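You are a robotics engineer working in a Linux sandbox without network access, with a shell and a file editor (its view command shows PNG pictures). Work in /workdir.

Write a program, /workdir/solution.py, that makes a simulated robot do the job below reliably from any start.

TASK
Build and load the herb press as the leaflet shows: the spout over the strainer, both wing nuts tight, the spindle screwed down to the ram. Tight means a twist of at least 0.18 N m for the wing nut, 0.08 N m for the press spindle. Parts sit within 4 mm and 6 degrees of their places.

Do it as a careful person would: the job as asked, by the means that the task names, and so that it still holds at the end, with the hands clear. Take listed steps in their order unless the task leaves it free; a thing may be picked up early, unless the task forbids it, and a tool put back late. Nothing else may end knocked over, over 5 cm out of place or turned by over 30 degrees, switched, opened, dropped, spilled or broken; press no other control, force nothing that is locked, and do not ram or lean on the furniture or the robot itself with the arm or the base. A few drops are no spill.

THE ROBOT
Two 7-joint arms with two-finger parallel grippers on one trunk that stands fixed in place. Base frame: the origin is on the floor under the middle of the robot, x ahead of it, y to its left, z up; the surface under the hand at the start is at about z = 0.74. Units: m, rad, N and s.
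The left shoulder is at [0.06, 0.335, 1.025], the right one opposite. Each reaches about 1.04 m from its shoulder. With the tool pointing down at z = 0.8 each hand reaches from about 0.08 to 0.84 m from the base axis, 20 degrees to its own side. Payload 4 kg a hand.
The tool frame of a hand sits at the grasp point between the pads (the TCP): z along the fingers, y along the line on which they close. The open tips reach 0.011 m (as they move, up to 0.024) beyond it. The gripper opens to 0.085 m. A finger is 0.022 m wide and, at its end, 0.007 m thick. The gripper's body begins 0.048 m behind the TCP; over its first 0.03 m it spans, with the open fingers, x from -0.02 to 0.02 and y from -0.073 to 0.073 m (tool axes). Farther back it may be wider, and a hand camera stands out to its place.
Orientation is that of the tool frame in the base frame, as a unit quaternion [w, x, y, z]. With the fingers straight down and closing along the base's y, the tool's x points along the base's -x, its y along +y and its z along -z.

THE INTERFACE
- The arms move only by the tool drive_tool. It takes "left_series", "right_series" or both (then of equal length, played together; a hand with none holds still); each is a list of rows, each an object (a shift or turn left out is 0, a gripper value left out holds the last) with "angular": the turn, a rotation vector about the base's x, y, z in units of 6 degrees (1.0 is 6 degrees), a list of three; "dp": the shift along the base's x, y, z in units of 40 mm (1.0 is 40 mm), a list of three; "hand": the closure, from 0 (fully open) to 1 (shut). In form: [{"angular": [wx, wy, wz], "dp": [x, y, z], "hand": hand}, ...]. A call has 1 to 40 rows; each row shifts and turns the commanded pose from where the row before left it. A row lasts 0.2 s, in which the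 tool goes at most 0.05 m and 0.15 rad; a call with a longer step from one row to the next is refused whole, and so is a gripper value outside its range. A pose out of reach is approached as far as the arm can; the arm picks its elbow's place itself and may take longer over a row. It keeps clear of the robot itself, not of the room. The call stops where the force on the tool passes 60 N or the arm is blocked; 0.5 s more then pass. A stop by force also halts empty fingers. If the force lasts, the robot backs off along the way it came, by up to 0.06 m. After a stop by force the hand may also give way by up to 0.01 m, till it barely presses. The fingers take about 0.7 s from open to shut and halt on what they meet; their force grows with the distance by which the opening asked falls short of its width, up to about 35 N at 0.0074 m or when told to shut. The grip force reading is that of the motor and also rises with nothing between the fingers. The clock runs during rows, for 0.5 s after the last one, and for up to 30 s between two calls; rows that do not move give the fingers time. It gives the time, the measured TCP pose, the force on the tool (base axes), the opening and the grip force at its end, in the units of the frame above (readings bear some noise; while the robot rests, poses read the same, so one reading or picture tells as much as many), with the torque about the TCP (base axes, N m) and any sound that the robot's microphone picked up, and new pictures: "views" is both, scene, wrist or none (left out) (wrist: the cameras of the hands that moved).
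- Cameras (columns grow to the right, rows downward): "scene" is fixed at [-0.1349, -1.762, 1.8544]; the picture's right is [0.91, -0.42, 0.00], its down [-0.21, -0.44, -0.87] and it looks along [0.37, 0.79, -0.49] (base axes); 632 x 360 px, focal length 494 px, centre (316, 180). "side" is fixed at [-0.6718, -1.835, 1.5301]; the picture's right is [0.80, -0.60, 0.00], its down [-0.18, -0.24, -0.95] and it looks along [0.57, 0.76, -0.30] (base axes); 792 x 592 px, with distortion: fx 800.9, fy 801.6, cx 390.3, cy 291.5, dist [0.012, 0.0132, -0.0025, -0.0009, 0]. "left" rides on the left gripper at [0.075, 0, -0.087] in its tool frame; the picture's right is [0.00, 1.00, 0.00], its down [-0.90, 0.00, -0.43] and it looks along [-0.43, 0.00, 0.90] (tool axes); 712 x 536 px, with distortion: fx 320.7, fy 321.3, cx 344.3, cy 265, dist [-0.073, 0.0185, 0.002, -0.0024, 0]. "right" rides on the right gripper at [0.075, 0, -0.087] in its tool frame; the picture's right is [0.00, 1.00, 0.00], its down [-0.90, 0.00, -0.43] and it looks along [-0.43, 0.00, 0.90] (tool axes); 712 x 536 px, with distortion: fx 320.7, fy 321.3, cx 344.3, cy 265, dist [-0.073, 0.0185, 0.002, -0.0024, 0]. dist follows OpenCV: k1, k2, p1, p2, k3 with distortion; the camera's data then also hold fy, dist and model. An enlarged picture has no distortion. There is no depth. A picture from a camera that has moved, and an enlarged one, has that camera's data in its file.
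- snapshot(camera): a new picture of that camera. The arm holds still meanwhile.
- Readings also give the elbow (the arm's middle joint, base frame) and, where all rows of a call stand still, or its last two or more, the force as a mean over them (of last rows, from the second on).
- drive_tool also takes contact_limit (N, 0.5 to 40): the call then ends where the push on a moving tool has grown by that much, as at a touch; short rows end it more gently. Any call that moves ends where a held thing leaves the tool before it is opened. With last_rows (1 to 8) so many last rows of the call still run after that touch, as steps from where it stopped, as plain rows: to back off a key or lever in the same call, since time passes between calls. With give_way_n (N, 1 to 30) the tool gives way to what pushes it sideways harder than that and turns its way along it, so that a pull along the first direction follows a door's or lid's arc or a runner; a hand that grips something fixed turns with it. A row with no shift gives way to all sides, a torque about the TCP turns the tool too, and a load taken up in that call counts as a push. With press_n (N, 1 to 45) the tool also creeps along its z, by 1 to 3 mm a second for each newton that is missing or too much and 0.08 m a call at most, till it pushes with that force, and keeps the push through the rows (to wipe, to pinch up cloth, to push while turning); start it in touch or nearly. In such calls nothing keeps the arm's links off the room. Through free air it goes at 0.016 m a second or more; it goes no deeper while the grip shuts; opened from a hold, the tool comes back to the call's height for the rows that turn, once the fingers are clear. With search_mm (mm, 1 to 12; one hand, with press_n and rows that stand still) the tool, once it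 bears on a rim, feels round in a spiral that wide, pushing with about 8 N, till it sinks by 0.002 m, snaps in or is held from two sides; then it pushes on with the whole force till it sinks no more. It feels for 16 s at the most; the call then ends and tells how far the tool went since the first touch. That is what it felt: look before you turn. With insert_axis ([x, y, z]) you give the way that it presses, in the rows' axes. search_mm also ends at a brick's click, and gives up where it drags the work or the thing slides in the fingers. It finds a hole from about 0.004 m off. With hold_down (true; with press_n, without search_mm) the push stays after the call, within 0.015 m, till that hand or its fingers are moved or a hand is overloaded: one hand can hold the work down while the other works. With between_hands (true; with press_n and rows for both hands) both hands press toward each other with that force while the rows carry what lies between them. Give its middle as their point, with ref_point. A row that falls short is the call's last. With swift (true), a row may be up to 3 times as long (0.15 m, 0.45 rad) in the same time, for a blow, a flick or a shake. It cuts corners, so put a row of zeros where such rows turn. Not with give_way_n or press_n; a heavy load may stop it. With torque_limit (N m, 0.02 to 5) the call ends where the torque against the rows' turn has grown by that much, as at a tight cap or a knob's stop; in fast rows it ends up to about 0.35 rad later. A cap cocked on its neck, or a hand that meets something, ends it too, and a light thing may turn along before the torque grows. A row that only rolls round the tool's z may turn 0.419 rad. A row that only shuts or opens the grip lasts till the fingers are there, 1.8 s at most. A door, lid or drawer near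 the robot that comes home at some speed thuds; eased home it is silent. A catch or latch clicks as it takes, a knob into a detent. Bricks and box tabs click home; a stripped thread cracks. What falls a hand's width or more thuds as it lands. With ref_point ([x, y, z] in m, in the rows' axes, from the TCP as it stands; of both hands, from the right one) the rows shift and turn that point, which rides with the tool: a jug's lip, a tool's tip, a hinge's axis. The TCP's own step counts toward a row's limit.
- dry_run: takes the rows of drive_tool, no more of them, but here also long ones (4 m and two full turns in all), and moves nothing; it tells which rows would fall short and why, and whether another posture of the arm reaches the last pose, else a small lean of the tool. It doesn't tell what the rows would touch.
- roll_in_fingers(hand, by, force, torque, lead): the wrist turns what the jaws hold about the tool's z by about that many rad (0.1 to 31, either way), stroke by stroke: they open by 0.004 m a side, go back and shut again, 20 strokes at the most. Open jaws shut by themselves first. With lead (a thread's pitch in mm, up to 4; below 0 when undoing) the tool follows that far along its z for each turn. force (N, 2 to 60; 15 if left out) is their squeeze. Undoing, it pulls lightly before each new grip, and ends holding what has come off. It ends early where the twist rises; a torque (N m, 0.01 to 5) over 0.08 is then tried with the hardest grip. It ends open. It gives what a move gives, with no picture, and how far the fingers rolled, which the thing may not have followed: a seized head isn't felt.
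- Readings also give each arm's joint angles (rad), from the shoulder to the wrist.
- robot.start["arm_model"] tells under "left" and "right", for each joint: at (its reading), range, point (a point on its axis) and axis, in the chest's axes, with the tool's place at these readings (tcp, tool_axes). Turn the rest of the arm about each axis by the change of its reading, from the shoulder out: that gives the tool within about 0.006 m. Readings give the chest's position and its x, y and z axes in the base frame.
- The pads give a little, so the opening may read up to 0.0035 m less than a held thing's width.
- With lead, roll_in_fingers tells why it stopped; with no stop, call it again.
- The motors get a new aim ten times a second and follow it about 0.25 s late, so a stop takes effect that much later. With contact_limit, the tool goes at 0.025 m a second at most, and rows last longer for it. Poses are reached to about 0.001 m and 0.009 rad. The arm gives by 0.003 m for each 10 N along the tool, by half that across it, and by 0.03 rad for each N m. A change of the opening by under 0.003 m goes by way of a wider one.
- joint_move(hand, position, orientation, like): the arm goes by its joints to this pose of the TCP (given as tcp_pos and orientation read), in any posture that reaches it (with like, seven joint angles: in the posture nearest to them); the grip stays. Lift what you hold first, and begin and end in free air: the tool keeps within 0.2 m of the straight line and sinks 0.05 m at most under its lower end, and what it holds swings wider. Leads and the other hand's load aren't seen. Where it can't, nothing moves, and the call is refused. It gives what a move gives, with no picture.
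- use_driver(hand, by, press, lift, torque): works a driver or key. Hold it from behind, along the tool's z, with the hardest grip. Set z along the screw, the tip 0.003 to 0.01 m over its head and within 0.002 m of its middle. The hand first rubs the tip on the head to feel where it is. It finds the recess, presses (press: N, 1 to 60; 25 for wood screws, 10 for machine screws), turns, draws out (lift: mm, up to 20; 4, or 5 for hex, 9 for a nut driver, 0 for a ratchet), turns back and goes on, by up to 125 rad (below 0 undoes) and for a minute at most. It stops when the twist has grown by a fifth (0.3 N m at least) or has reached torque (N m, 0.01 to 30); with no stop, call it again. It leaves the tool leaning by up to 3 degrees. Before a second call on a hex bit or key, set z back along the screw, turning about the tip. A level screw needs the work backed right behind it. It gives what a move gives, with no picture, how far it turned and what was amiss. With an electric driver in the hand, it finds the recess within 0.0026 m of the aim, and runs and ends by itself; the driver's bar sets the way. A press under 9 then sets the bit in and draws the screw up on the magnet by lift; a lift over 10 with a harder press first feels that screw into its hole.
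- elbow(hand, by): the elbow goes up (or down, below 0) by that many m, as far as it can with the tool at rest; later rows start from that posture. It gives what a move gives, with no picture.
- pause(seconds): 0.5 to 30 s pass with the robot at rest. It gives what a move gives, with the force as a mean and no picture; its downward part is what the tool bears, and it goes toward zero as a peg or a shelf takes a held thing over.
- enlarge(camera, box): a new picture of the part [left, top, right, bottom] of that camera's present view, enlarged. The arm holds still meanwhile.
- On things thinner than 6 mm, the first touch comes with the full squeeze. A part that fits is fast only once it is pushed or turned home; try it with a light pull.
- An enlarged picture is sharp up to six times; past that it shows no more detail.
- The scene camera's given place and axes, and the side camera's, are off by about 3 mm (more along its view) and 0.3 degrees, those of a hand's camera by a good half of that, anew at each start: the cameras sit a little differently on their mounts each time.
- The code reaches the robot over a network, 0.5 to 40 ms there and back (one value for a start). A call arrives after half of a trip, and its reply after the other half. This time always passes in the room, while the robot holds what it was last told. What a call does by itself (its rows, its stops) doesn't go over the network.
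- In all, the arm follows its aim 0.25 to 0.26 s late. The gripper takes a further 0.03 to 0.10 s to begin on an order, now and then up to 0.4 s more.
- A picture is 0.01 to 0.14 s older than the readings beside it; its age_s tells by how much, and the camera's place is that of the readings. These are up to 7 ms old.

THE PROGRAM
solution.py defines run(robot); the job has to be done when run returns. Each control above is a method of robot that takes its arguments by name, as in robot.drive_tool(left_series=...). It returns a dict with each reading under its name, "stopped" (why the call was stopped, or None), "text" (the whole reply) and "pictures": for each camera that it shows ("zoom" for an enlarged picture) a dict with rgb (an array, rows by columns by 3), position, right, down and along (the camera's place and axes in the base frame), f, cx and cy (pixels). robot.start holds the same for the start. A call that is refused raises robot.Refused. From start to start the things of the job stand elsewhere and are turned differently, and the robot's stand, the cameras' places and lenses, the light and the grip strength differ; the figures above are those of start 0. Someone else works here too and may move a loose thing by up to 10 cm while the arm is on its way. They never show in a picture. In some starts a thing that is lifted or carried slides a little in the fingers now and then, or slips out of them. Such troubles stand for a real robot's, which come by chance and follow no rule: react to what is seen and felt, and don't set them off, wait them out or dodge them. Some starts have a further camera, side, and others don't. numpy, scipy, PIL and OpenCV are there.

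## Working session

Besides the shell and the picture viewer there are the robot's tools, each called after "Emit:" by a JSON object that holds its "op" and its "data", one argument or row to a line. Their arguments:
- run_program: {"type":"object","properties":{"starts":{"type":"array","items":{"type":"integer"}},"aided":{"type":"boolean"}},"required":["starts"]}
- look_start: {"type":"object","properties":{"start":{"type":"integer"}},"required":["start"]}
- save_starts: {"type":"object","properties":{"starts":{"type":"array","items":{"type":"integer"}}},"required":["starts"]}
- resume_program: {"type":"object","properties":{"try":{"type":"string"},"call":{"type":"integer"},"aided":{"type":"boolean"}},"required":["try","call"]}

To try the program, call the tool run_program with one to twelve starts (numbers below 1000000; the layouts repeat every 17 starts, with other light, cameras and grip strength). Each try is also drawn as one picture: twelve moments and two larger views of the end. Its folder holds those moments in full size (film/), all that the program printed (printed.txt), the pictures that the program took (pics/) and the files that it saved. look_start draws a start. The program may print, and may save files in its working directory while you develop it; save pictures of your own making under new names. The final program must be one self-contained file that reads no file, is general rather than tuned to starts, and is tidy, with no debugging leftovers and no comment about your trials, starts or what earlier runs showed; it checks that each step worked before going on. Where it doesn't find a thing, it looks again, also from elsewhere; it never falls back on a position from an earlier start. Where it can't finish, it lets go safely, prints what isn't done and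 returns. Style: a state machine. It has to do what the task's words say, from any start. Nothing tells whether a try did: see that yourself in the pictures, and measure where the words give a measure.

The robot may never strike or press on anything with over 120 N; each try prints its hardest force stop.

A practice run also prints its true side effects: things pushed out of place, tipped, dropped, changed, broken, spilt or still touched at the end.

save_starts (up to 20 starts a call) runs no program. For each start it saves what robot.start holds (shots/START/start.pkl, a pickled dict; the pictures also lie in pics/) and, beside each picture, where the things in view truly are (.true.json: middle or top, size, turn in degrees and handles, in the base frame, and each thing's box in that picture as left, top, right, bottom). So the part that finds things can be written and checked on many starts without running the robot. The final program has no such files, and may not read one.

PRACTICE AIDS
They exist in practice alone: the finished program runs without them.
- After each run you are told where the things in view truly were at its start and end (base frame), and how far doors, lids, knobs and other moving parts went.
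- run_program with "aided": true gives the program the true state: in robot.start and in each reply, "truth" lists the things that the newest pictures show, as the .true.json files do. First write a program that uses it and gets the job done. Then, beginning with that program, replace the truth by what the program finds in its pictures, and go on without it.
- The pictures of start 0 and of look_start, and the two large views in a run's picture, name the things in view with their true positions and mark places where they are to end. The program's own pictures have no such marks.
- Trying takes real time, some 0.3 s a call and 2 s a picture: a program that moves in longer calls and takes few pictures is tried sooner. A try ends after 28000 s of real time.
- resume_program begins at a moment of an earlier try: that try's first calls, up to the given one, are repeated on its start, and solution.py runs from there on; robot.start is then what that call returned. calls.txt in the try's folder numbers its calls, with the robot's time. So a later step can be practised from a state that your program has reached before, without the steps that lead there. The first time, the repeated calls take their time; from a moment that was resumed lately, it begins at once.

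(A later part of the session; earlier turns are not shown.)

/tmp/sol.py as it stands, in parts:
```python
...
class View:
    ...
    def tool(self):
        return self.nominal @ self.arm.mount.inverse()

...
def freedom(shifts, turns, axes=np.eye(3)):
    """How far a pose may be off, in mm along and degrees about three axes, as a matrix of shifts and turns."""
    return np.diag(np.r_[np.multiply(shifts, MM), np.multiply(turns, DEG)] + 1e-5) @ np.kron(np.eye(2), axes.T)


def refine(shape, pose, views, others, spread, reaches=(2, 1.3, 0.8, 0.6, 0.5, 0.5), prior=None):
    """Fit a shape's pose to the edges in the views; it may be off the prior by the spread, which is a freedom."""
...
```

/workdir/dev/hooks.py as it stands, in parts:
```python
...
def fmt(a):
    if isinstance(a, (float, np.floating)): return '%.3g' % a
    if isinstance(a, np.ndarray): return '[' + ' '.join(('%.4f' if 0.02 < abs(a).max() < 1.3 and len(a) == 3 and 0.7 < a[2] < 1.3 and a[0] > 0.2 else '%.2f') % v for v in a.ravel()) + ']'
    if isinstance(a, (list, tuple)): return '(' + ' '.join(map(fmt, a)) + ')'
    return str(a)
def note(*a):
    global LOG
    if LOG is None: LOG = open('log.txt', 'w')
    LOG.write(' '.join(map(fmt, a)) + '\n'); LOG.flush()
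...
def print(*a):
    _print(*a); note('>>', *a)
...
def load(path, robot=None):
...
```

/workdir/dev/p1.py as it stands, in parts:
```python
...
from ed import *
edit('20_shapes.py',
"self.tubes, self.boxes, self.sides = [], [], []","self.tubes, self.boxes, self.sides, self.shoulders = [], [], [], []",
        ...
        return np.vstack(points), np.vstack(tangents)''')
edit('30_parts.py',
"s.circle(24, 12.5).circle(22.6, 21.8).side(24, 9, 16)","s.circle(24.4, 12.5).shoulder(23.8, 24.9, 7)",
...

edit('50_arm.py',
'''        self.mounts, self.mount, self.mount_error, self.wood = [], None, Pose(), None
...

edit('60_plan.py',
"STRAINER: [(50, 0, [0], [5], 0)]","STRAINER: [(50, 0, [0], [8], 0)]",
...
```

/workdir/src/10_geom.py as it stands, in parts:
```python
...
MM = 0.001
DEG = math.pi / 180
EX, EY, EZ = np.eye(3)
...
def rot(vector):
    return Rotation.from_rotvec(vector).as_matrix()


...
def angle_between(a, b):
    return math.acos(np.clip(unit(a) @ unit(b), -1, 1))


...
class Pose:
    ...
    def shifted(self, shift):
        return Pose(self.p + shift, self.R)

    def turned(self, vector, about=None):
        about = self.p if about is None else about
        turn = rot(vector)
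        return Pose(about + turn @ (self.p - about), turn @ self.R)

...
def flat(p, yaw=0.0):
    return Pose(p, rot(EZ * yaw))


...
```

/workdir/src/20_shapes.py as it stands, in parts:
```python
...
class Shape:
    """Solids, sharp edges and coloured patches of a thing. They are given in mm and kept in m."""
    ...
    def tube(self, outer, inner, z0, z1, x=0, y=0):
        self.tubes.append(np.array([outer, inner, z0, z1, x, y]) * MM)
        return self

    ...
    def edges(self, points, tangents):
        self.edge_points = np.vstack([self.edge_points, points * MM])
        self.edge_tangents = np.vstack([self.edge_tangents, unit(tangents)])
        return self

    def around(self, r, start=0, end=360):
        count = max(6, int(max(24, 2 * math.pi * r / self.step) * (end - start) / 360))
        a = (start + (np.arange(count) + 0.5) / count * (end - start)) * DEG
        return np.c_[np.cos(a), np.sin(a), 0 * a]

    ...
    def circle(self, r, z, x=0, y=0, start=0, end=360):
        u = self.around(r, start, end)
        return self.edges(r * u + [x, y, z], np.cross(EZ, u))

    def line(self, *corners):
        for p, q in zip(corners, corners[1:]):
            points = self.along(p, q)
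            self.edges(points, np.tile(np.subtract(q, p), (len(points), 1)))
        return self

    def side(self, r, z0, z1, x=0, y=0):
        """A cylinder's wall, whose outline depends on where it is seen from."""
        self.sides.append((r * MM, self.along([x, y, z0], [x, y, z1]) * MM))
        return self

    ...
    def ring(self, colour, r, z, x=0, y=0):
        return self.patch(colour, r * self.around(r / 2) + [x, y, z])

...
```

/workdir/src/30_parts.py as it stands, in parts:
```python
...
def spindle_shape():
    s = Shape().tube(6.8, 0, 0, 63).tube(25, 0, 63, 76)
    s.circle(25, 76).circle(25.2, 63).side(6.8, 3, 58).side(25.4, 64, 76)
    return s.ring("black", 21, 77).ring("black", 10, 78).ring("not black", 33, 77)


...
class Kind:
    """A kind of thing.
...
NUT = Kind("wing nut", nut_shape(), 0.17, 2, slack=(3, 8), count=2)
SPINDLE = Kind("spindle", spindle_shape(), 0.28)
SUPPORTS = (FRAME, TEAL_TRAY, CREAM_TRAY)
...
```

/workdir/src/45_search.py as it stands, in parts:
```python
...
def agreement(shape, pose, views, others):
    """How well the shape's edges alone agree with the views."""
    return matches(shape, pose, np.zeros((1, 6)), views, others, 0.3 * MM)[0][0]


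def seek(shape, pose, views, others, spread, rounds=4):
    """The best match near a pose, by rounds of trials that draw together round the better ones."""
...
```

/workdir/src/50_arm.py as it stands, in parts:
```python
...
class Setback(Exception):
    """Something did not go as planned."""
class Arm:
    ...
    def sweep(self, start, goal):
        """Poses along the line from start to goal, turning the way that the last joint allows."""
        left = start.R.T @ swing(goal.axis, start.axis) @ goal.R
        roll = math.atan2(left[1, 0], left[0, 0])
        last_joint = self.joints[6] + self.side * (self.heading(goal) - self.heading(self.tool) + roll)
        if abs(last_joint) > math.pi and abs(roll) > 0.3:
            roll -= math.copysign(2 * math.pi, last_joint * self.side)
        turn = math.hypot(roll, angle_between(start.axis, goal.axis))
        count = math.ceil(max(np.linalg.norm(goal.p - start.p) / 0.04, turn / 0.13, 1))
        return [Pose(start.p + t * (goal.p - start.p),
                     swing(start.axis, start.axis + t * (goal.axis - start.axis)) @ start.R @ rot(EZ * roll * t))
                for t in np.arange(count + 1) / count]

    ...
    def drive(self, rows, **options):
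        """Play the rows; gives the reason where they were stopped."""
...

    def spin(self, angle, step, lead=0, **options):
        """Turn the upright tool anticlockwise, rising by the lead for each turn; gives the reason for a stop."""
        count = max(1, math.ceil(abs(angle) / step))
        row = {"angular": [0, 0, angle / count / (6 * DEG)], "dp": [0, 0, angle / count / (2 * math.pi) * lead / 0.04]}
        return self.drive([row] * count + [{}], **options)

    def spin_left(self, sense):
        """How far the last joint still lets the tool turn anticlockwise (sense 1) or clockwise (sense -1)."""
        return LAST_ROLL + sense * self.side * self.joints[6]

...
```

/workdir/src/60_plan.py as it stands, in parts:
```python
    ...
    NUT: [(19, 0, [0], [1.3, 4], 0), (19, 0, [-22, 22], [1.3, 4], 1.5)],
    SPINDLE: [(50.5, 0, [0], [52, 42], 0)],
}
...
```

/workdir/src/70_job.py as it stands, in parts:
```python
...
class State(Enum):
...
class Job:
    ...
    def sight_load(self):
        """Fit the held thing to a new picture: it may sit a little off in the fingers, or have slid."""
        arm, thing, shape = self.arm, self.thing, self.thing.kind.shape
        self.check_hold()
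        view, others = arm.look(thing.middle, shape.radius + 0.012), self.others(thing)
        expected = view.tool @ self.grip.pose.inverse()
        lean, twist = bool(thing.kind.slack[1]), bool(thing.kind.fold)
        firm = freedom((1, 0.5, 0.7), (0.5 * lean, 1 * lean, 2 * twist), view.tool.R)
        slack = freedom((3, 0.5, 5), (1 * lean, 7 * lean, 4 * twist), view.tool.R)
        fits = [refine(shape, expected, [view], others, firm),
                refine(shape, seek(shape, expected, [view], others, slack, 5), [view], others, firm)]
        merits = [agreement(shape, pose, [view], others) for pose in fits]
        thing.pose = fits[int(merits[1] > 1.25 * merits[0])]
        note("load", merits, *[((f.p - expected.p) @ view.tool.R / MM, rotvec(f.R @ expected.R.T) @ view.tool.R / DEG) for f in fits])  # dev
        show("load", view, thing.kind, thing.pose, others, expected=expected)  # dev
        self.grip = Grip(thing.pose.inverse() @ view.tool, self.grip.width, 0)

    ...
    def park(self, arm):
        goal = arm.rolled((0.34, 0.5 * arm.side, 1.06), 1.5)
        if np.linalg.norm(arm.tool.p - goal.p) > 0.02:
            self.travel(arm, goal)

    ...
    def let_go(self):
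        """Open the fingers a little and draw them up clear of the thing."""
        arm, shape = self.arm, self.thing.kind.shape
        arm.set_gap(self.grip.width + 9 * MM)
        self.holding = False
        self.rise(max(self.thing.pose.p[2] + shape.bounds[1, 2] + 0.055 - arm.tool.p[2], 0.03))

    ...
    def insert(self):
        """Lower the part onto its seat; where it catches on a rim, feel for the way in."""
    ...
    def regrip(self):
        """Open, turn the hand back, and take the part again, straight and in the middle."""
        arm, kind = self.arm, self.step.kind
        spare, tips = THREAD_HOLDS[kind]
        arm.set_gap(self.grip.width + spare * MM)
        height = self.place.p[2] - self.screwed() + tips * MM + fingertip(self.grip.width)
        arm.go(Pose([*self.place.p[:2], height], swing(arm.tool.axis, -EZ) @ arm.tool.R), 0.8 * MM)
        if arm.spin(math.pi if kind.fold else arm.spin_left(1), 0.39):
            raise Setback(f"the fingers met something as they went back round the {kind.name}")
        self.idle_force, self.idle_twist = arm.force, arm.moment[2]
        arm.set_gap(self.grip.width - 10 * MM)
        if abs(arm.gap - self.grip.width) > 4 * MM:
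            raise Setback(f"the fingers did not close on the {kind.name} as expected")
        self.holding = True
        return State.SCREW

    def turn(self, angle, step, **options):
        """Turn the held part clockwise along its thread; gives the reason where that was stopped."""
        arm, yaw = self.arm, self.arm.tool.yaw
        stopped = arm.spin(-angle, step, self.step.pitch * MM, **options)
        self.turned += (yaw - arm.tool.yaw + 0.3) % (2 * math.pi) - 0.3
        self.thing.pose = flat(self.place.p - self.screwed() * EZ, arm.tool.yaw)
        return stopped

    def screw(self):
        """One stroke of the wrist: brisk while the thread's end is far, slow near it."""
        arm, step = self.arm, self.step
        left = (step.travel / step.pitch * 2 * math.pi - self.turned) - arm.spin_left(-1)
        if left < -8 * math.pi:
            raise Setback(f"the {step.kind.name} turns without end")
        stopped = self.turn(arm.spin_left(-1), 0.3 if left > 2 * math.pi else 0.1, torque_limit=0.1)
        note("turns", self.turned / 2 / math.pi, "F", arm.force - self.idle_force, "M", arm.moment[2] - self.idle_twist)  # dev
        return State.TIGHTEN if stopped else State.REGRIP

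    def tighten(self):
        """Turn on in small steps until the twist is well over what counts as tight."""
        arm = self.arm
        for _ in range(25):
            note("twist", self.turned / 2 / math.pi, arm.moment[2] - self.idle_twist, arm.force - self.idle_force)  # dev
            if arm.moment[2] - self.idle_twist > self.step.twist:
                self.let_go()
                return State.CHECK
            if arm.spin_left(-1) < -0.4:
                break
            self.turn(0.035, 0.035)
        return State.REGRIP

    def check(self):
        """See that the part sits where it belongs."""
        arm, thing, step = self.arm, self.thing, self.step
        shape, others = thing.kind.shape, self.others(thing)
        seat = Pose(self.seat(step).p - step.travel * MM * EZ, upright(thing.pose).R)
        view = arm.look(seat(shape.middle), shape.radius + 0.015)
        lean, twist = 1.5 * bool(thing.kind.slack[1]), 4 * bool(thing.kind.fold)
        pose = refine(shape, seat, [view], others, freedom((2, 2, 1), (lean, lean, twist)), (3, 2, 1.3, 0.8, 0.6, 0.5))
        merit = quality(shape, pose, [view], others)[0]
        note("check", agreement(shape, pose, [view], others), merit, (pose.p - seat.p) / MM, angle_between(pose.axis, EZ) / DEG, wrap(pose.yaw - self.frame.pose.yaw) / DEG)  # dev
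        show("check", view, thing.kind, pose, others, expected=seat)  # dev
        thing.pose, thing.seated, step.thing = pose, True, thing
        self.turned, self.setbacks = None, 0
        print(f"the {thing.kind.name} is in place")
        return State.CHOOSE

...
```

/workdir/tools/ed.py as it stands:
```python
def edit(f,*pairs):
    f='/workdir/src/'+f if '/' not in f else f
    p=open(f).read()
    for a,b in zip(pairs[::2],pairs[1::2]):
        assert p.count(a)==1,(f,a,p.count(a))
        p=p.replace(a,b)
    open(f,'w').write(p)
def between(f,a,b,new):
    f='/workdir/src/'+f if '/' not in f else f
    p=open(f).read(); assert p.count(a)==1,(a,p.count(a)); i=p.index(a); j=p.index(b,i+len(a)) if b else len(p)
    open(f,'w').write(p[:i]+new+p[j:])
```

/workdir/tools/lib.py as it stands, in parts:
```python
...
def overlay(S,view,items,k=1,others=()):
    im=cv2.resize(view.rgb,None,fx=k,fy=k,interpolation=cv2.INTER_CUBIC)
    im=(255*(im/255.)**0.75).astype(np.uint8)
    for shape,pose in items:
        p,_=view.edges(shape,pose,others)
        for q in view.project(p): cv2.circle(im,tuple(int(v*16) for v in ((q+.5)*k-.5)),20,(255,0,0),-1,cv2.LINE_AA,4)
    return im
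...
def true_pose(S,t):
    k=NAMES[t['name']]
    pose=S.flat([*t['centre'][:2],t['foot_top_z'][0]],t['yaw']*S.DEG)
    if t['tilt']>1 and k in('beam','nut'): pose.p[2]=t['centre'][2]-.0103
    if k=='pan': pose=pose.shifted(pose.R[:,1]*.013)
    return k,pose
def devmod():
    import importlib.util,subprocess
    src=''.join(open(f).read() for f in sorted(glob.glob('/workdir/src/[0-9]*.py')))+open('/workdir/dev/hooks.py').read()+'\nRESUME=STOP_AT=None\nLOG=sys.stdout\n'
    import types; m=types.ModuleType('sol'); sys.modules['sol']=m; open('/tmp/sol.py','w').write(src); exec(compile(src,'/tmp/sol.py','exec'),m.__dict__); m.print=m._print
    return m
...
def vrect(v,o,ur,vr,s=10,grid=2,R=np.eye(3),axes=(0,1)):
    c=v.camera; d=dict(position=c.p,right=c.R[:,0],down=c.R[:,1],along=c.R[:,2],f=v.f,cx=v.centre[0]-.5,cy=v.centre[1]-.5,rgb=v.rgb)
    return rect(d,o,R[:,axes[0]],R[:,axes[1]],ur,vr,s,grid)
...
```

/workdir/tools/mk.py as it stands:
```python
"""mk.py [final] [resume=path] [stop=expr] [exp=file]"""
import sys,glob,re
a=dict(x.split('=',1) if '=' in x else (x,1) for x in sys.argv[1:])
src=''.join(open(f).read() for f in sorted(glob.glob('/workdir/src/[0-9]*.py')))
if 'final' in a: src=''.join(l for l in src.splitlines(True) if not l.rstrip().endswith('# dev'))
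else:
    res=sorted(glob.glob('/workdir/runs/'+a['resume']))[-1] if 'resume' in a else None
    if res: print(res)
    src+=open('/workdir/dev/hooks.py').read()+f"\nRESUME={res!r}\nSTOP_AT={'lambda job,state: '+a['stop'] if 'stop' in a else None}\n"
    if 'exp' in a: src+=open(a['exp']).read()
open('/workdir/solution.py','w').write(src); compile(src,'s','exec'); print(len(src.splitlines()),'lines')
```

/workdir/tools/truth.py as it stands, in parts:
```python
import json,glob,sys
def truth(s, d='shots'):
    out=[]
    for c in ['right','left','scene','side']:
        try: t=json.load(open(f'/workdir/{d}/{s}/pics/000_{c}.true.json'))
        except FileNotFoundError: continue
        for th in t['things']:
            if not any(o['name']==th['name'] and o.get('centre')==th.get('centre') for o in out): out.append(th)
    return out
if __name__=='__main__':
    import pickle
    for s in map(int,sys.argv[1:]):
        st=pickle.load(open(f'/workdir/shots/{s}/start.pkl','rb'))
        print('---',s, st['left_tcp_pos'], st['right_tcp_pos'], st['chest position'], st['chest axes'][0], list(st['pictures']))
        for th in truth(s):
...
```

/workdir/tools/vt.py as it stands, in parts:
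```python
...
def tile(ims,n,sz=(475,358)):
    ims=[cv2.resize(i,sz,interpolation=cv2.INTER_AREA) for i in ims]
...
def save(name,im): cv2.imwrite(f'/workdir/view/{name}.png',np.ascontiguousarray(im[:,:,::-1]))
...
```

View /workdir/view/sheet.png

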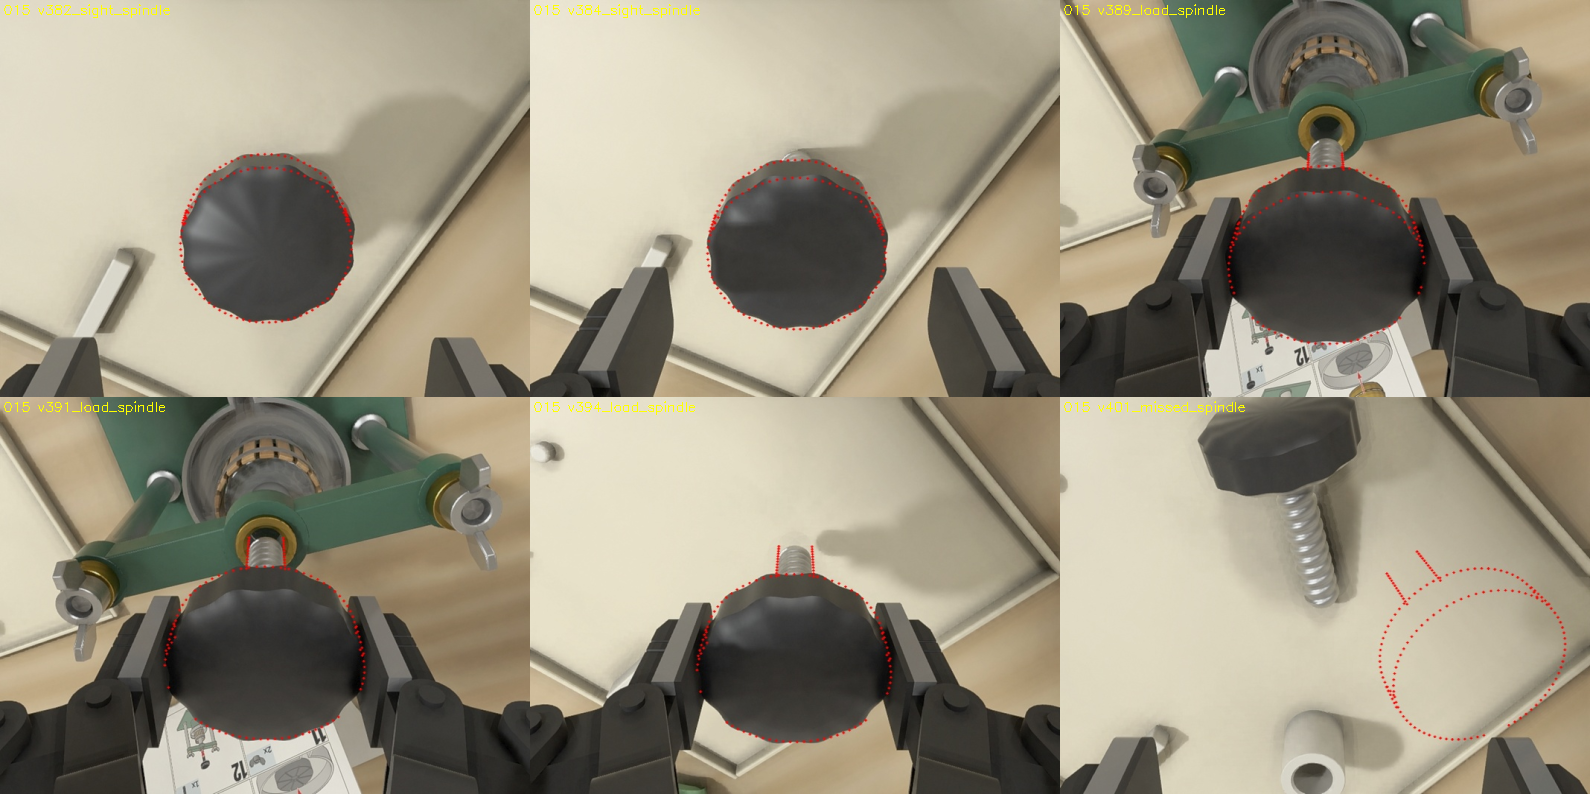

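```bash
cd /workdir && cat > dev/t20.py <<'E'
import sys; sys.path.insert(0,'/workdir/tools')
from lib import *
S=devmod()
ims=[]
for n in ('v382_sight','v384_sight','v389_load','v394_load'):
    d=S.load(f'/workdir/runs/015_start11/{n}_spindle.pkl'); v=d['view']
    t=[t for t in d['truth'] if 'spindle' in t['name']][0]; print(t)
    k,p=true_pose(S,t)
    ims.append(vrect(v,p.p+[0,0,.076],(-32,32),(-32,32),12,4,p.R))
save('a',tile(ims,2,(768,768)))
d=S.load(f'/workdir/runs/015_start11/v401_missed_spindle.pkl'); print([t for t in d['truth'] if 'spindle' in t['name']]); save('b',d['view'].rgb)
E
python dev/t20.py
```

```text
{'name': 'press spindle', 'centre': [0.612, -0.324, 0.784], 'size': [0.052, 0.052, 0.078], 'yaw': 77.0, 'tilt': 0, 'foot_top_z': [0.745, 0.823]}
{'name': 'press spindle', 'centre': [0.612, -0.324, 0.784], 'size': [0.052, 0.052, 0.078], 'yaw': 77.0, 'tilt': 0, 'foot_top_z': [0.745, 0.823]}
{'name': 'press spindle', 'centre': [0.595, -0.028, 0.972], 'size': [0.052, 0.052, 0.078], 'yaw': 115.0, 'tilt': 1, 'foot_top_z': [0.933, 1.012]}
{'name': 'press spindle', 'centre': [0.58, -0.282, 0.802], 'size': [0.052, 0.052, 0.078], 'yaw': 91.0, 'tilt': 5, 'foot_top_z': [0.76, 0.844]}
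[{'name': 'press spindle', 'centre': [0.553, -0.268, 0.763], 'size': [0.052, 0.052, 0.078], 'yaw': 68.0, 'tilt': 72, 'foot_top_z': [0.717, 0.808]}]
```

View /workdir/view/a.png

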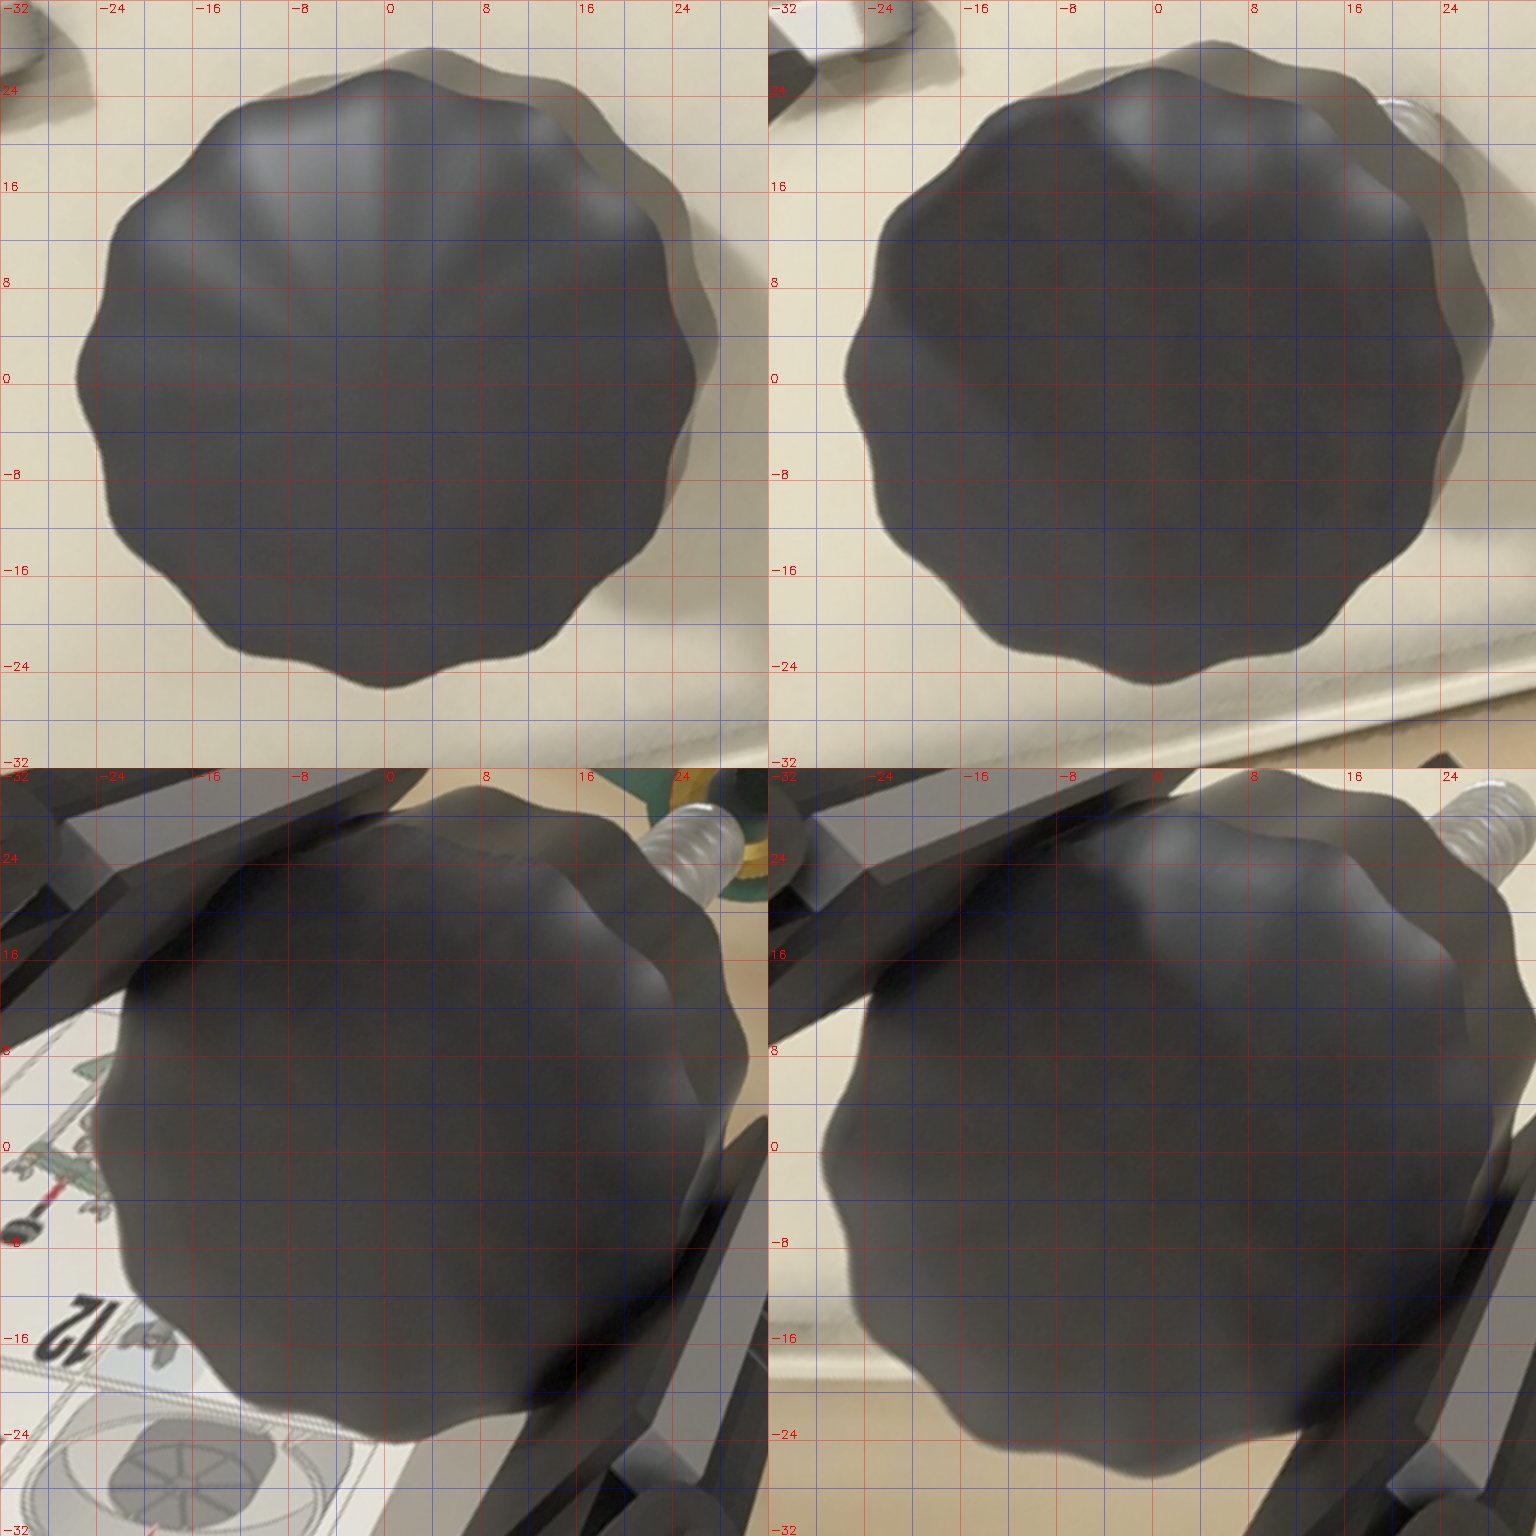

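```bash
cd /workdir && python - <<'E'
import sys; sys.path.insert(0,'tools')
from ed import *
edit('20_shapes.py','''    def line(self, *corners):''','''    def wave(self, r, z, depth, lobes):
        """A circle whose radius swells and shrinks."""
        u = self.around(r)
        a = lobes * np.arctan2(u[:, 1:2], u[:, :1])
        return self.edges((r + depth * np.cos(a)) * u + z * EZ, r * np.cross(EZ, u) - lobes * depth * np.sin(a) * u)

    def line(self, *corners):''')
edit('30_parts.py','''    s = Shape().tube(6.8, 0, 0, 63).tube(25, 0, 63, 76)
    s.circle(25, 76).circle(25.2, 63).side(6.8, 3, 58).side(25.4, 64, 76)
''','''    s = Shape(1.5).tube(6.6, 0, 0, 63).tube(24.6, 0, 62.5, 76)
    s.wave(25.1, 76, 0.8, 12).wave(25.1, 62.5, 0.8, 12).circle(6.2, 0.5).side(6.6, 3, 58)
''','SPINDLE = Kind("spindle", spindle_shape(), 0.28)','SPINDLE = Kind("spindle", spindle_shape(), 0.28, 12)')
E
cat > dev/t20.py <<'E'
import sys; sys.path.insert(0,'/workdir/tools')
from lib import *
from scipy.optimize import minimize
S=devmod(); MM=1e-3
D=[]
for n in ('v382_sight','v384_sight','v389_load','v391_load','v394_load','v401_missed'):
    d=S.load(f'/workdir/runs/015_start11/{n}_spindle.pkl'); v=d['view']
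    t=[t for t in d['truth'] if 'spindle' in t['name']][0]
    k,p=true_pose(S,t); p=S.flat(np.array(t['centre'])-[0,0,.039],t['yaw']*S.DEG)
    oth=[(k.shape,q) for k,q in d['others']]
    if t['tilt']>20:
        best=[]
        for a in range(0,360,15):
            q=p.turned(S.rot([0,0,a*S.DEG])@S.EX*t['tilt']*S.DEG,np.array(t['centre'])); q=S.seek(S.SPINDLE.shape,q,[v],oth,S.freedom((1,1,1),(4,4,8),q.R)); best.append((S.agreement(S.SPINDLE.shape,q,[v],oth),q))
        p=max(best,key=lambda e:e[0])[1]
    if t['tilt']==5: p=p.turned(v.tool.R[:,1]*0.08*np.sign(1),np.array(t['centre'])); p=S.seek(S.SPINDLE.shape,p,[v],oth,S.freedom((1,1,1),(6,6,2)))
    D.append([n,v,p,oth,t])
def mk(r=25.1,zt=76,zb=62.5,dp=.8,rt=6.2,zz=.5,rs=6.6):
    s=S.Shape(1.5).tube(6.6,0,0,63).tube(24.6,0,zb,zt)
    return s.wave(r,zt,dp,12).wave(r,zb,dp,12).circle(rt,zz).side(rs,3,58).ring('black',21,77)
x=dict(r=25.1,zt=76,zb=62.5,dp=.8,rt=6.2,zz=.5,rs=6.6)
def fit():
    s=mk(**x)
    for d in D:
        n,v,p,oth,t=d
        pr=p.shifted(np.array(t['centre'])-p([0,0,.039]))
        d[2]=S.refine(s,p,[v],oth,S.freedom((.4,.4,.2),(.1,.1,3) if t['tilt']==0 else (1,1,3)),prior=pr)
for it in range(3):
    fit()
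    for k in x:
        vals=x[k]+np.array([-1,-.6,-.3,-.15,0,.15,.3,.6,1])*(1.5 if k[0]=='z' else .5)
        sc=[np.mean([S.agreement(mk(**x|{k:a}),p,[v],oth) for n,v,p,oth,t in D]) for a in vals]
        x[k]=round(float(vals[np.argmax(sc)]),2)
    print(x,max(sc))
s=mk(**x)
for n,v,p,oth,t in D: print(n,S.fmt((p([0,0,.039])-t['centre'])/MM),round(S.angle_between(p.axis,S.EZ)/S.DEG,1),t['tilt'],round(S.agreement(s,p,[v],oth),2))
save('a',tile([overlay(S,v,[(s,p)],1,oth) for n,v,p,oth,t in D],3,(640,480)))
E
python dev/t20.py
```

```text
{'r': 25.03, 'zt': 75.1, 'zb': 62.73, 'dp': 0.65, 'rt': 5.7, 'zz': 0.72, 'rs': 6.9} 0.5236134078278493
{'r': 25.18, 'zt': 75.1, 'zb': 62.95, 'dp': 0.58, 'rt': 5.55, 'zz': 0.94, 'rs': 6.98} 0.5748325718477655
{'r': 25.18, 'zt': 75.1, 'zb': 62.95, 'dp': 0.58, 'rt': 5.47, 'zz': 1.17, 'rs': 6.91} 0.5887885806739351
v382_sight [-0.15 -0.02 0.03] 0.0 0 0.74
v384_sight [-0.28 -0.09 0.03] 0.1 0 0.75
v389_load [-0.29 0.00 -0.03] 1.5 1 0.49
v391_load [-0.23 -0.21 -0.03] 1.4 1 0.56
v394_load [-0.09 -0.06 0.01] 6.1 5 0.56
v401_missed [-0.05 -0.06 0.06] 72.8 72 0.43
```

View /workdir/view/a.png

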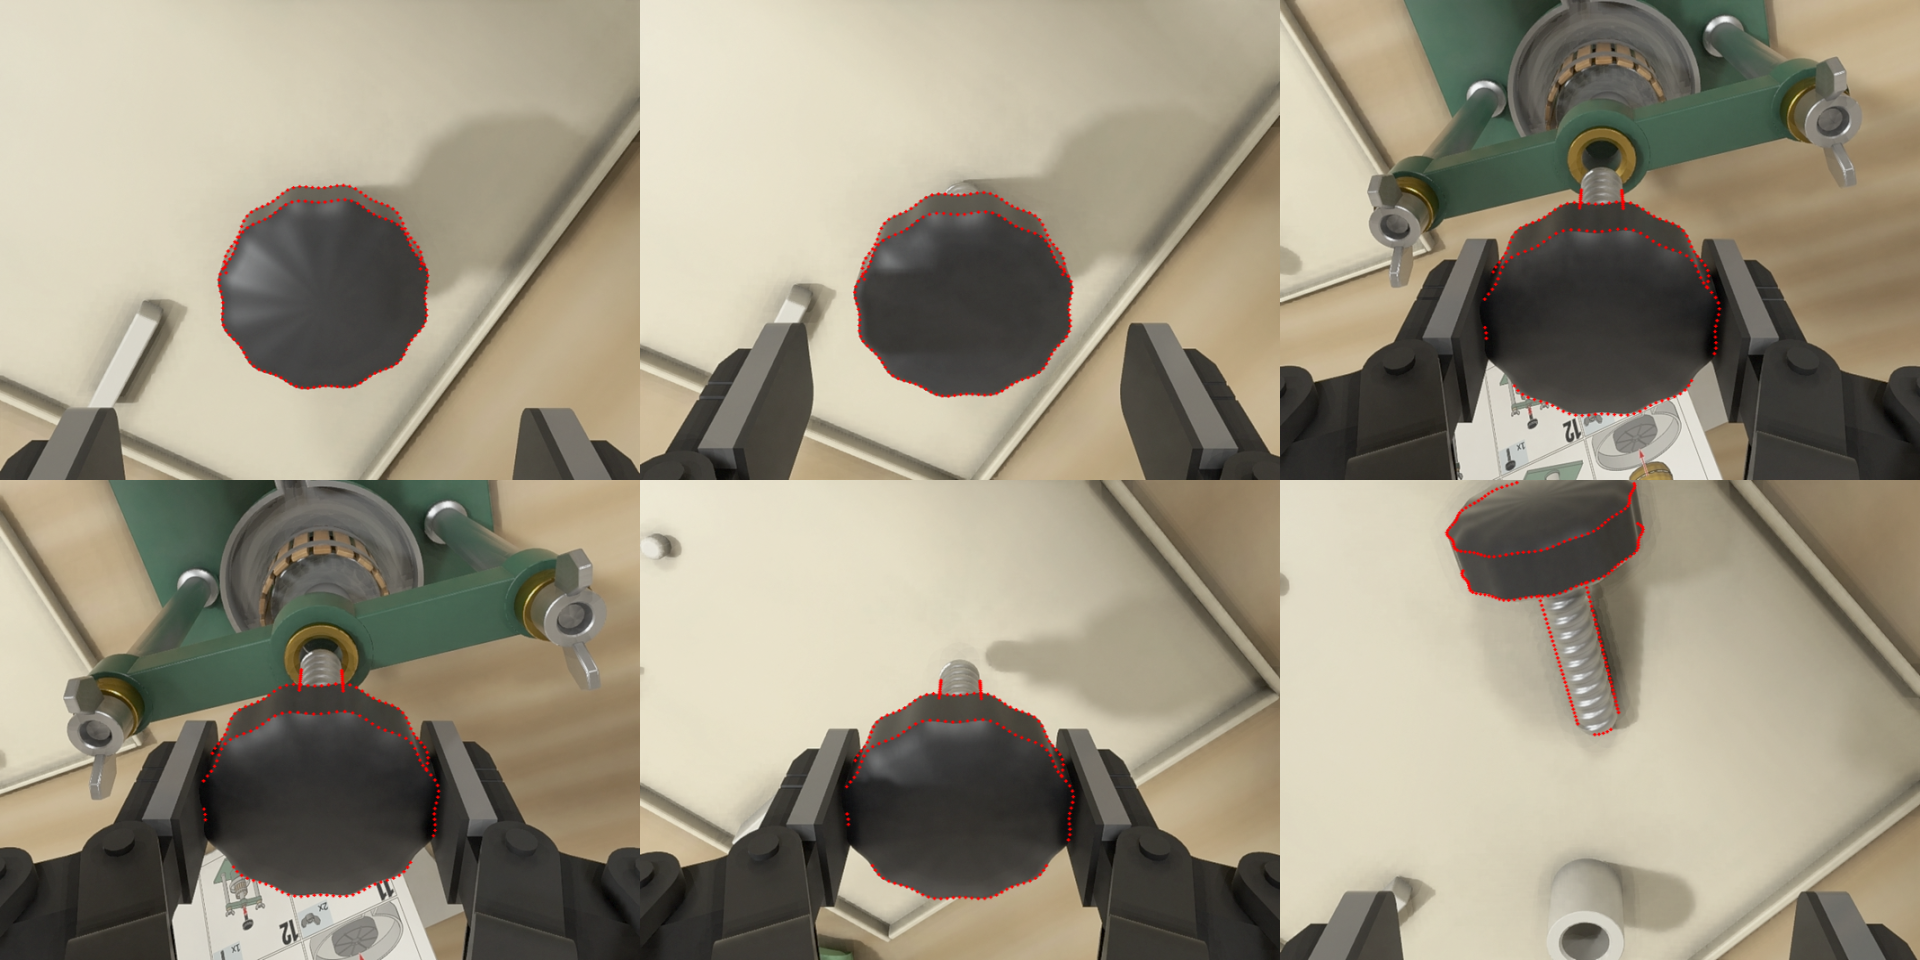

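```bash
cd /workdir && sed -i "s/s=S.Shape(1.5).tube(6.6,0,0,63).tube(24.6,0,zb,zt)/s=S.Shape(1.5).tube(5.3,0,0,4).tube(6.6,0,4,63).tube(24.6,0,zb,zt)/; s/^x=dict.*/x=dict(r=25.2,zt=75.1,zb=62.95,dp=.6,rt=6.0,zz=1,rs=6.9)/" dev/t20.py && python dev/t20.py; grep -v '^      \.' runs/015_start11/log.txt | sed -n '/START_THREAD wing nut call/,$p' | grep -E '^(turns|twist|sank|lowered|check)' | head -50 | cut -c1-120
```

```text
{'r': 25.27, 'zt': 75.1, 'zb': 63.18, 'dp': 0.6, 'rt': 6.5, 'zz': 1.0, 'rs': 6.9} 0.5989853443455632
{'r': 25.27, 'zt': 75.1, 'zb': 63.18, 'dp': 0.6, 'rt': 6.65, 'zz': -0.5, 'rs': 6.83} 0.5993808484680869
{'r': 25.27, 'zt': 75.1, 'zb': 63.18, 'dp': 0.6, 'rt': 6.8, 'zz': -2.0, 'rs': 6.83} 0.593856085354432
v382_sight [-0.17 -0.06 0.02] 0.0 0 0.77
v384_sight [-0.30 -0.13 0.02] 0.1 0 0.78
v389_load [-0.29 0.04 -0.03] 1.5 1 0.5
v391_load [-0.25 -0.16 -0.03] 1.4 1 0.53
v394_load [-0.15 0.01 -0.01] 6.0 5 0.55
v401_missed [-0.09 -0.09 0.01] 72.6 72 0.42
lowered [-0.13 -0.21 0.51]
sank 1.2 of 1.02
turns 1.18 F [-0.50 -0.30 -0.70] M -0.04
turns 1.67 F [0.20 -0.60 2.90] M -0.03
turns 2.17 F [1.30 0.20 2.60] M 0.01
turns 2.69 F [0.90 2.20 1.10] M -0.05
turns 3.18 F [0.60 1.40 0.40] M -0.04
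turns 3.67 F [-1.40 -0.40 0.30] M -0.02
turns 4.17 F [-0.50 0.70 -3.00] M -0.03
turns 4.67 F [-2.50 -0.30 0.80] M -0.01
turns 4.94 F [0.40 -1.50 -0.50] M -0.07
twist 4.94 -0.07 [0.40 -1.50 -0.50]
twist 4.94 0.13 [1.00 -0.80 0.30]
twist 4.95 0.14 [1.50 -0.40 0.30]
twist 4.96 0.17 [1.80 -0.80 0.70]
twist 4.96 0.11 [-0.20 -0.80 0.00]
twist 4.97 0.18 [0.60 -1.00 -0.70]
twist 4.97 0.15 [1.00 0.40 -0.50]
twist 4.98 0.21 [-1.90 -0.20 0.10]
twist 4.98 0.19 [-0.90 -2.30 0.40]
twist 4.99 0.12 [0.20 -1.40 0.20]
twist 4.99 0.16 [1.00 -0.10 0.30]
twist 5 0.23 [1.30 -1.00 0.10]
twist 5.01 0.16 [1.40 -1.20 0.40]
twist 5.01 0.13 [1.60 -0.70 1.00]
twist 5.02 0.1 [0.10 -1.00 0.40]
twist 5.02 0.08 [0.3000 -1.2000 1.1000]
twist 5.03 0.1 [0.30 -3.60 0.50]
twist 5.03 0.1 [-0.10 -3.50 0.00]
twist 5.04 0.04 [-0.20 -4.20 0.30]
twist 5.05 0.11 [0.50 -2.40 0.80]
twist 5.05 0.1 [0.50 -3.50 0.60]
twist 5.06 0.11 [-0.20 -0.70 0.50]
twist 5.06 0.22 [0.80 -1.00 0.70]
twist 5.07 0.22 [1.50 0.10 -0.40]
twist 5.07 0.34 [0.20 -2.50 0.50]
turns 5.08 F [-0.80 -0.20 -0.30] M -0.09
twist 5.08 -0.09 [-0.80 -0.20 -0.30]
twist 5.08 0.27 [-0.20 0.40 0.40]
twist 5.09 0.39 [-0.40 0.60 -0.30]
check 0.31 0.154 [-0.48 0.00 0.13] 0.185 43.5
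lowered [0.24 -0.12 0.34]
sank 1.3 of 1.07
turns 1.23 F [-2.70 1.00 0.50] M 0.04
turns 1.74 F [-1.80 2.20 1.60] M -0.05
turns 2.25 F [-2.00 -1.50 -1.30] M 0.05
turns 2.74 F [0.00 2.00 0.50] M -0.03
turns 3.24 F [-0.60 2.60 0.60] M 0.03
turns 3.74 F [3.20 -1.00 -0.60] M -0.02
turns 4.25 F [2.60 -1.30 -0.20] M 0.07
```

```bash
cd /workdir && python - <<'E'
import sys; sys.path.insert(0,'tools')
from ed import *
edit('30_parts.py','''    s = Shape(1.5).tube(6.6, 0, 0, 63).tube(24.6, 0, 62.5, 76)
    s.wave(25.1, 76, 0.8, 12).wave(25.1, 62.5, 0.8, 12).circle(6.2, 0.5).side(6.6, 3, 58)
''','''    s = Shape(1.5).tube(6.6, 0, 0, 63).tube(24.8, 0, 63, 75).tube(20, 0, 75, 77)
    s.wave(25.25, 75.1, 0.6, 12).wave(25.25, 63.1, 0.6, 12).circle(6.5, 0.8).side(6.85, 2, 58)
''')
edit('60_plan.py','SPINDLE: [(50.5, 0, [0], [52, 42], 0)],','SPINDLE: [(51.5, 0, [0, 15], [52, 42], 0)],')
edit('50_arm.py','if abs(last_joint) > math.pi and abs(roll) > 0.3:','if abs(last_joint - 0.35) > math.pi and abs(roll) > 0.3:',
'''    def spin(self, angle, step, lead=0, **options):
        """Turn the upright tool anticlockwise, rising by the lead for each turn; gives the reason for a stop."""
        count = max(1, math.ceil(abs(angle) / step))
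        row = {"angular": [0, 0, angle / count / (6 * DEG)], "dp": [0, 0, angle / count / (2 * math.pi) * lead / 0.04]}
        return self.drive([row] * count + [{}], **options)
''','''    def spin(self, angle, step, lead=0, **options):
        """Turn the upright tool anticlockwise, rising by the lead for each turn; gives the reason for a stop."""
        count = max(1, math.ceil(abs(angle) / step))
        row = {"angular": [0, 0, angle / count / (6 * DEG)], "dp": [0, 0, angle / count / (2 * math.pi) * lead / 0.04]}
        return self.drive([row] * count + [{}], **options)
''')
edit('70_job.py','(0.34, 0.5 * arm.side, 1.06)','(0.41, 0.53 * arm.side, 1.06)',
'math.pi if kind.fold else arm.spin_left(1), 0.39','math.pi if kind is NUT else arm.spin_left(1), 0.39',
'int(merits[1] > 1.25 * merits[0])','int(merits[1] > 1.3 * merits[0] + 0.05)')
between('70_job.py','    def screw(self):','    def check(self):','''    def screw(self):
        """One stroke of the wrist: brisk while the thread's end is far, slow near it."""
        arm, step = self.arm, self.step
        far = (step.travel / step.pitch - 0.5) * 2 * math.pi - self.turned
        if far < -8 * math.pi:
            raise Setback(f"the {step.kind.name} turns without end")
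        stopped = far > 0.3 and self.turn(min(far, arm.spin_left(-1)), 0.35, torque_limit=0.15)
        if not stopped and arm.spin_left(-1) > 0.3:
            stopped = self.turn(arm.spin_left(-1), 0.1, torque_limit=0.12)
        note("turns", self.turned / 2 / math.pi, "F", arm.force - self.idle_force, "M", arm.moment[2] - self.idle_twist, stopped)  # dev
        return State.TIGHTEN if stopped else State.REGRIP

    def tighten(self):
        """Take up the play in the fingers, then go on in small steps until the twist is well over what counts."""
        arm, twist = self.arm, self.step.twist
        if self.turn(max(min(1, arm.spin_left(-1)), 0.04), 0.04, torque_limit=twist):
            for _ in range(8):
                self.turn(0.03, 0.03)
                note("twist", self.turned / 2 / math.pi, arm.moment[2] - self.idle_twist, arm.force - self.idle_force)  # dev
                if arm.moment[2] - self.idle_twist > twist:
                    self.let_go()
                    return State.CHECK
        return State.SCREW if arm.spin_left(-1) > 0.3 else State.REGRIP

''')
edit('70_job.py','''        pose = refine(shape, seat, [view], others, freedom((2, 2, 1), (lean, lean, twist)), (3, 2, 1.3, 0.8, 0.6, 0.5))
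''','''        if step.pitch:
            seat = seek(shape, seat, [view], others, freedom((0.5, 0.5, 0.5), (0, 0, 30)))
        pose = refine(shape, seat, [view], others, freedom((2, 2, 1), (lean, lean, twist)), (3, 2, 1.3, 0.8, 0.6, 0.5))
''')
E
python tools/mk.py resume='015*/c379_CHOOSE.pkl'
```

```text
/workdir/runs/015_start11/c379_CHOOSE.pkl
1883 lines
```

Emit:
{"op": "resume_program", "data": {
  "try": "015_start11",
  "call": 379,
  "aided": true
}}

```text
start 11: the program ran to its end; ended at 959 s after 122 calls; force stops 1, the hardest at 71 N; side effects: none; picture: runs/017_start11/film.png
truly, at the start (base frame, m): press frame middle [0.567, -0.024, 0.833], turned -96.0 degrees; oil cup middle [0.396, 0.086, 0.755], turned 165.0 degrees; brass strainer middle [0.38, 0.165, 0.749], turned 131.0 degrees; drip pan middle [0.546, 0.386, 0.757], turned 19.0 degrees; drain disc middle [0.709, 0.158, 0.745], turned -60.0 degrees; herb bag middle [0.665, 0.371, 0.757], turned 3.0 degrees; stave basket middle [0.722, -0.177, 0.767], turned -7.0 degrees; press ram middle [0.507, -0.314, 0.766], turned 78.0 degrees; press beam middle [0.446, -0.407, 0.765], turned -18.0 degrees; brass collar middle [0.484, -0.174, 0.744], turned -60.0 degrees; brass collar middle [0.414, -0.147, 0.744], turned -39.0 degrees; wing nut middle [0.402, -0.05, 0.75], turned -32.0 degrees; wing nut middle [0.733, -0.338, 0.75], turned 120.0 degrees; press spindle middle [0.612, -0.324, 0.784], turned 77.0 degrees; cream parts tray middle [0.534, -0.324, 0.76], turned -90.0 degrees; teal parts tray middle [0.562, 0.329, 0.746], turned -90.0 degrees
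truly, at the end (base frame, m): press frame middle [0.589, -0.184, 0.833], turned -105.0 degrees; oil cup middle [0.535, -0.171, 0.767], turned -152.0 degrees; brass strainer middle [0.534, -0.172, 0.783], turned 67.0 degrees; drip pan middle [0.602, -0.189, 0.81], turned -105.0 degrees; drain disc middle [0.615, -0.193, 0.813], turned -73.0 degrees; herb bag middle [0.615, -0.194, 0.831], turned -11.0 degrees; stave basket middle [0.615, -0.194, 0.835], turned -38.0 degrees; press ram middle [0.615, -0.195, 0.865], turned 62.0 degrees; press beam middle [0.616, -0.191, 0.903], turned 75.0 degrees; brass collar middle [0.72, 0.043, 0.744], turned -10.0 degrees; brass collar middle [0.595, -0.271, 0.925], turned -60.0 degrees; wing nut middle [0.402, -0.05, 0.75], turned -32.0 degrees; wing nut middle [0.727, -0.389, 0.75], turned 117.0 degrees; press spindle middle [0.603, -0.406, 0.763], turned 60.0 degrees; cream parts tray middle [0.519, -0.419, 0.76], turned -99.0 degrees; teal parts tray middle [0.562, 0.329, 0.746], turned -90.0 degrees
approach: the right arm was stopped: stopped in row 15 (right hand): the force on the tool passed its limit at 71 N (the readings are from after the stop); the commanded pose is now the measured one
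find: the spindle is not to be seen
find: the spindle is not to be seen
find: the spindle is not to be seen
find: the spindle is not to be seen
find: the spindle is not to be seen
find: the spindle is not to be seen
find: the spindle is not to be seen
find: the spindle is not to be seen
Not done: spindle
```

View /workdir/runs/017_start11/film.png

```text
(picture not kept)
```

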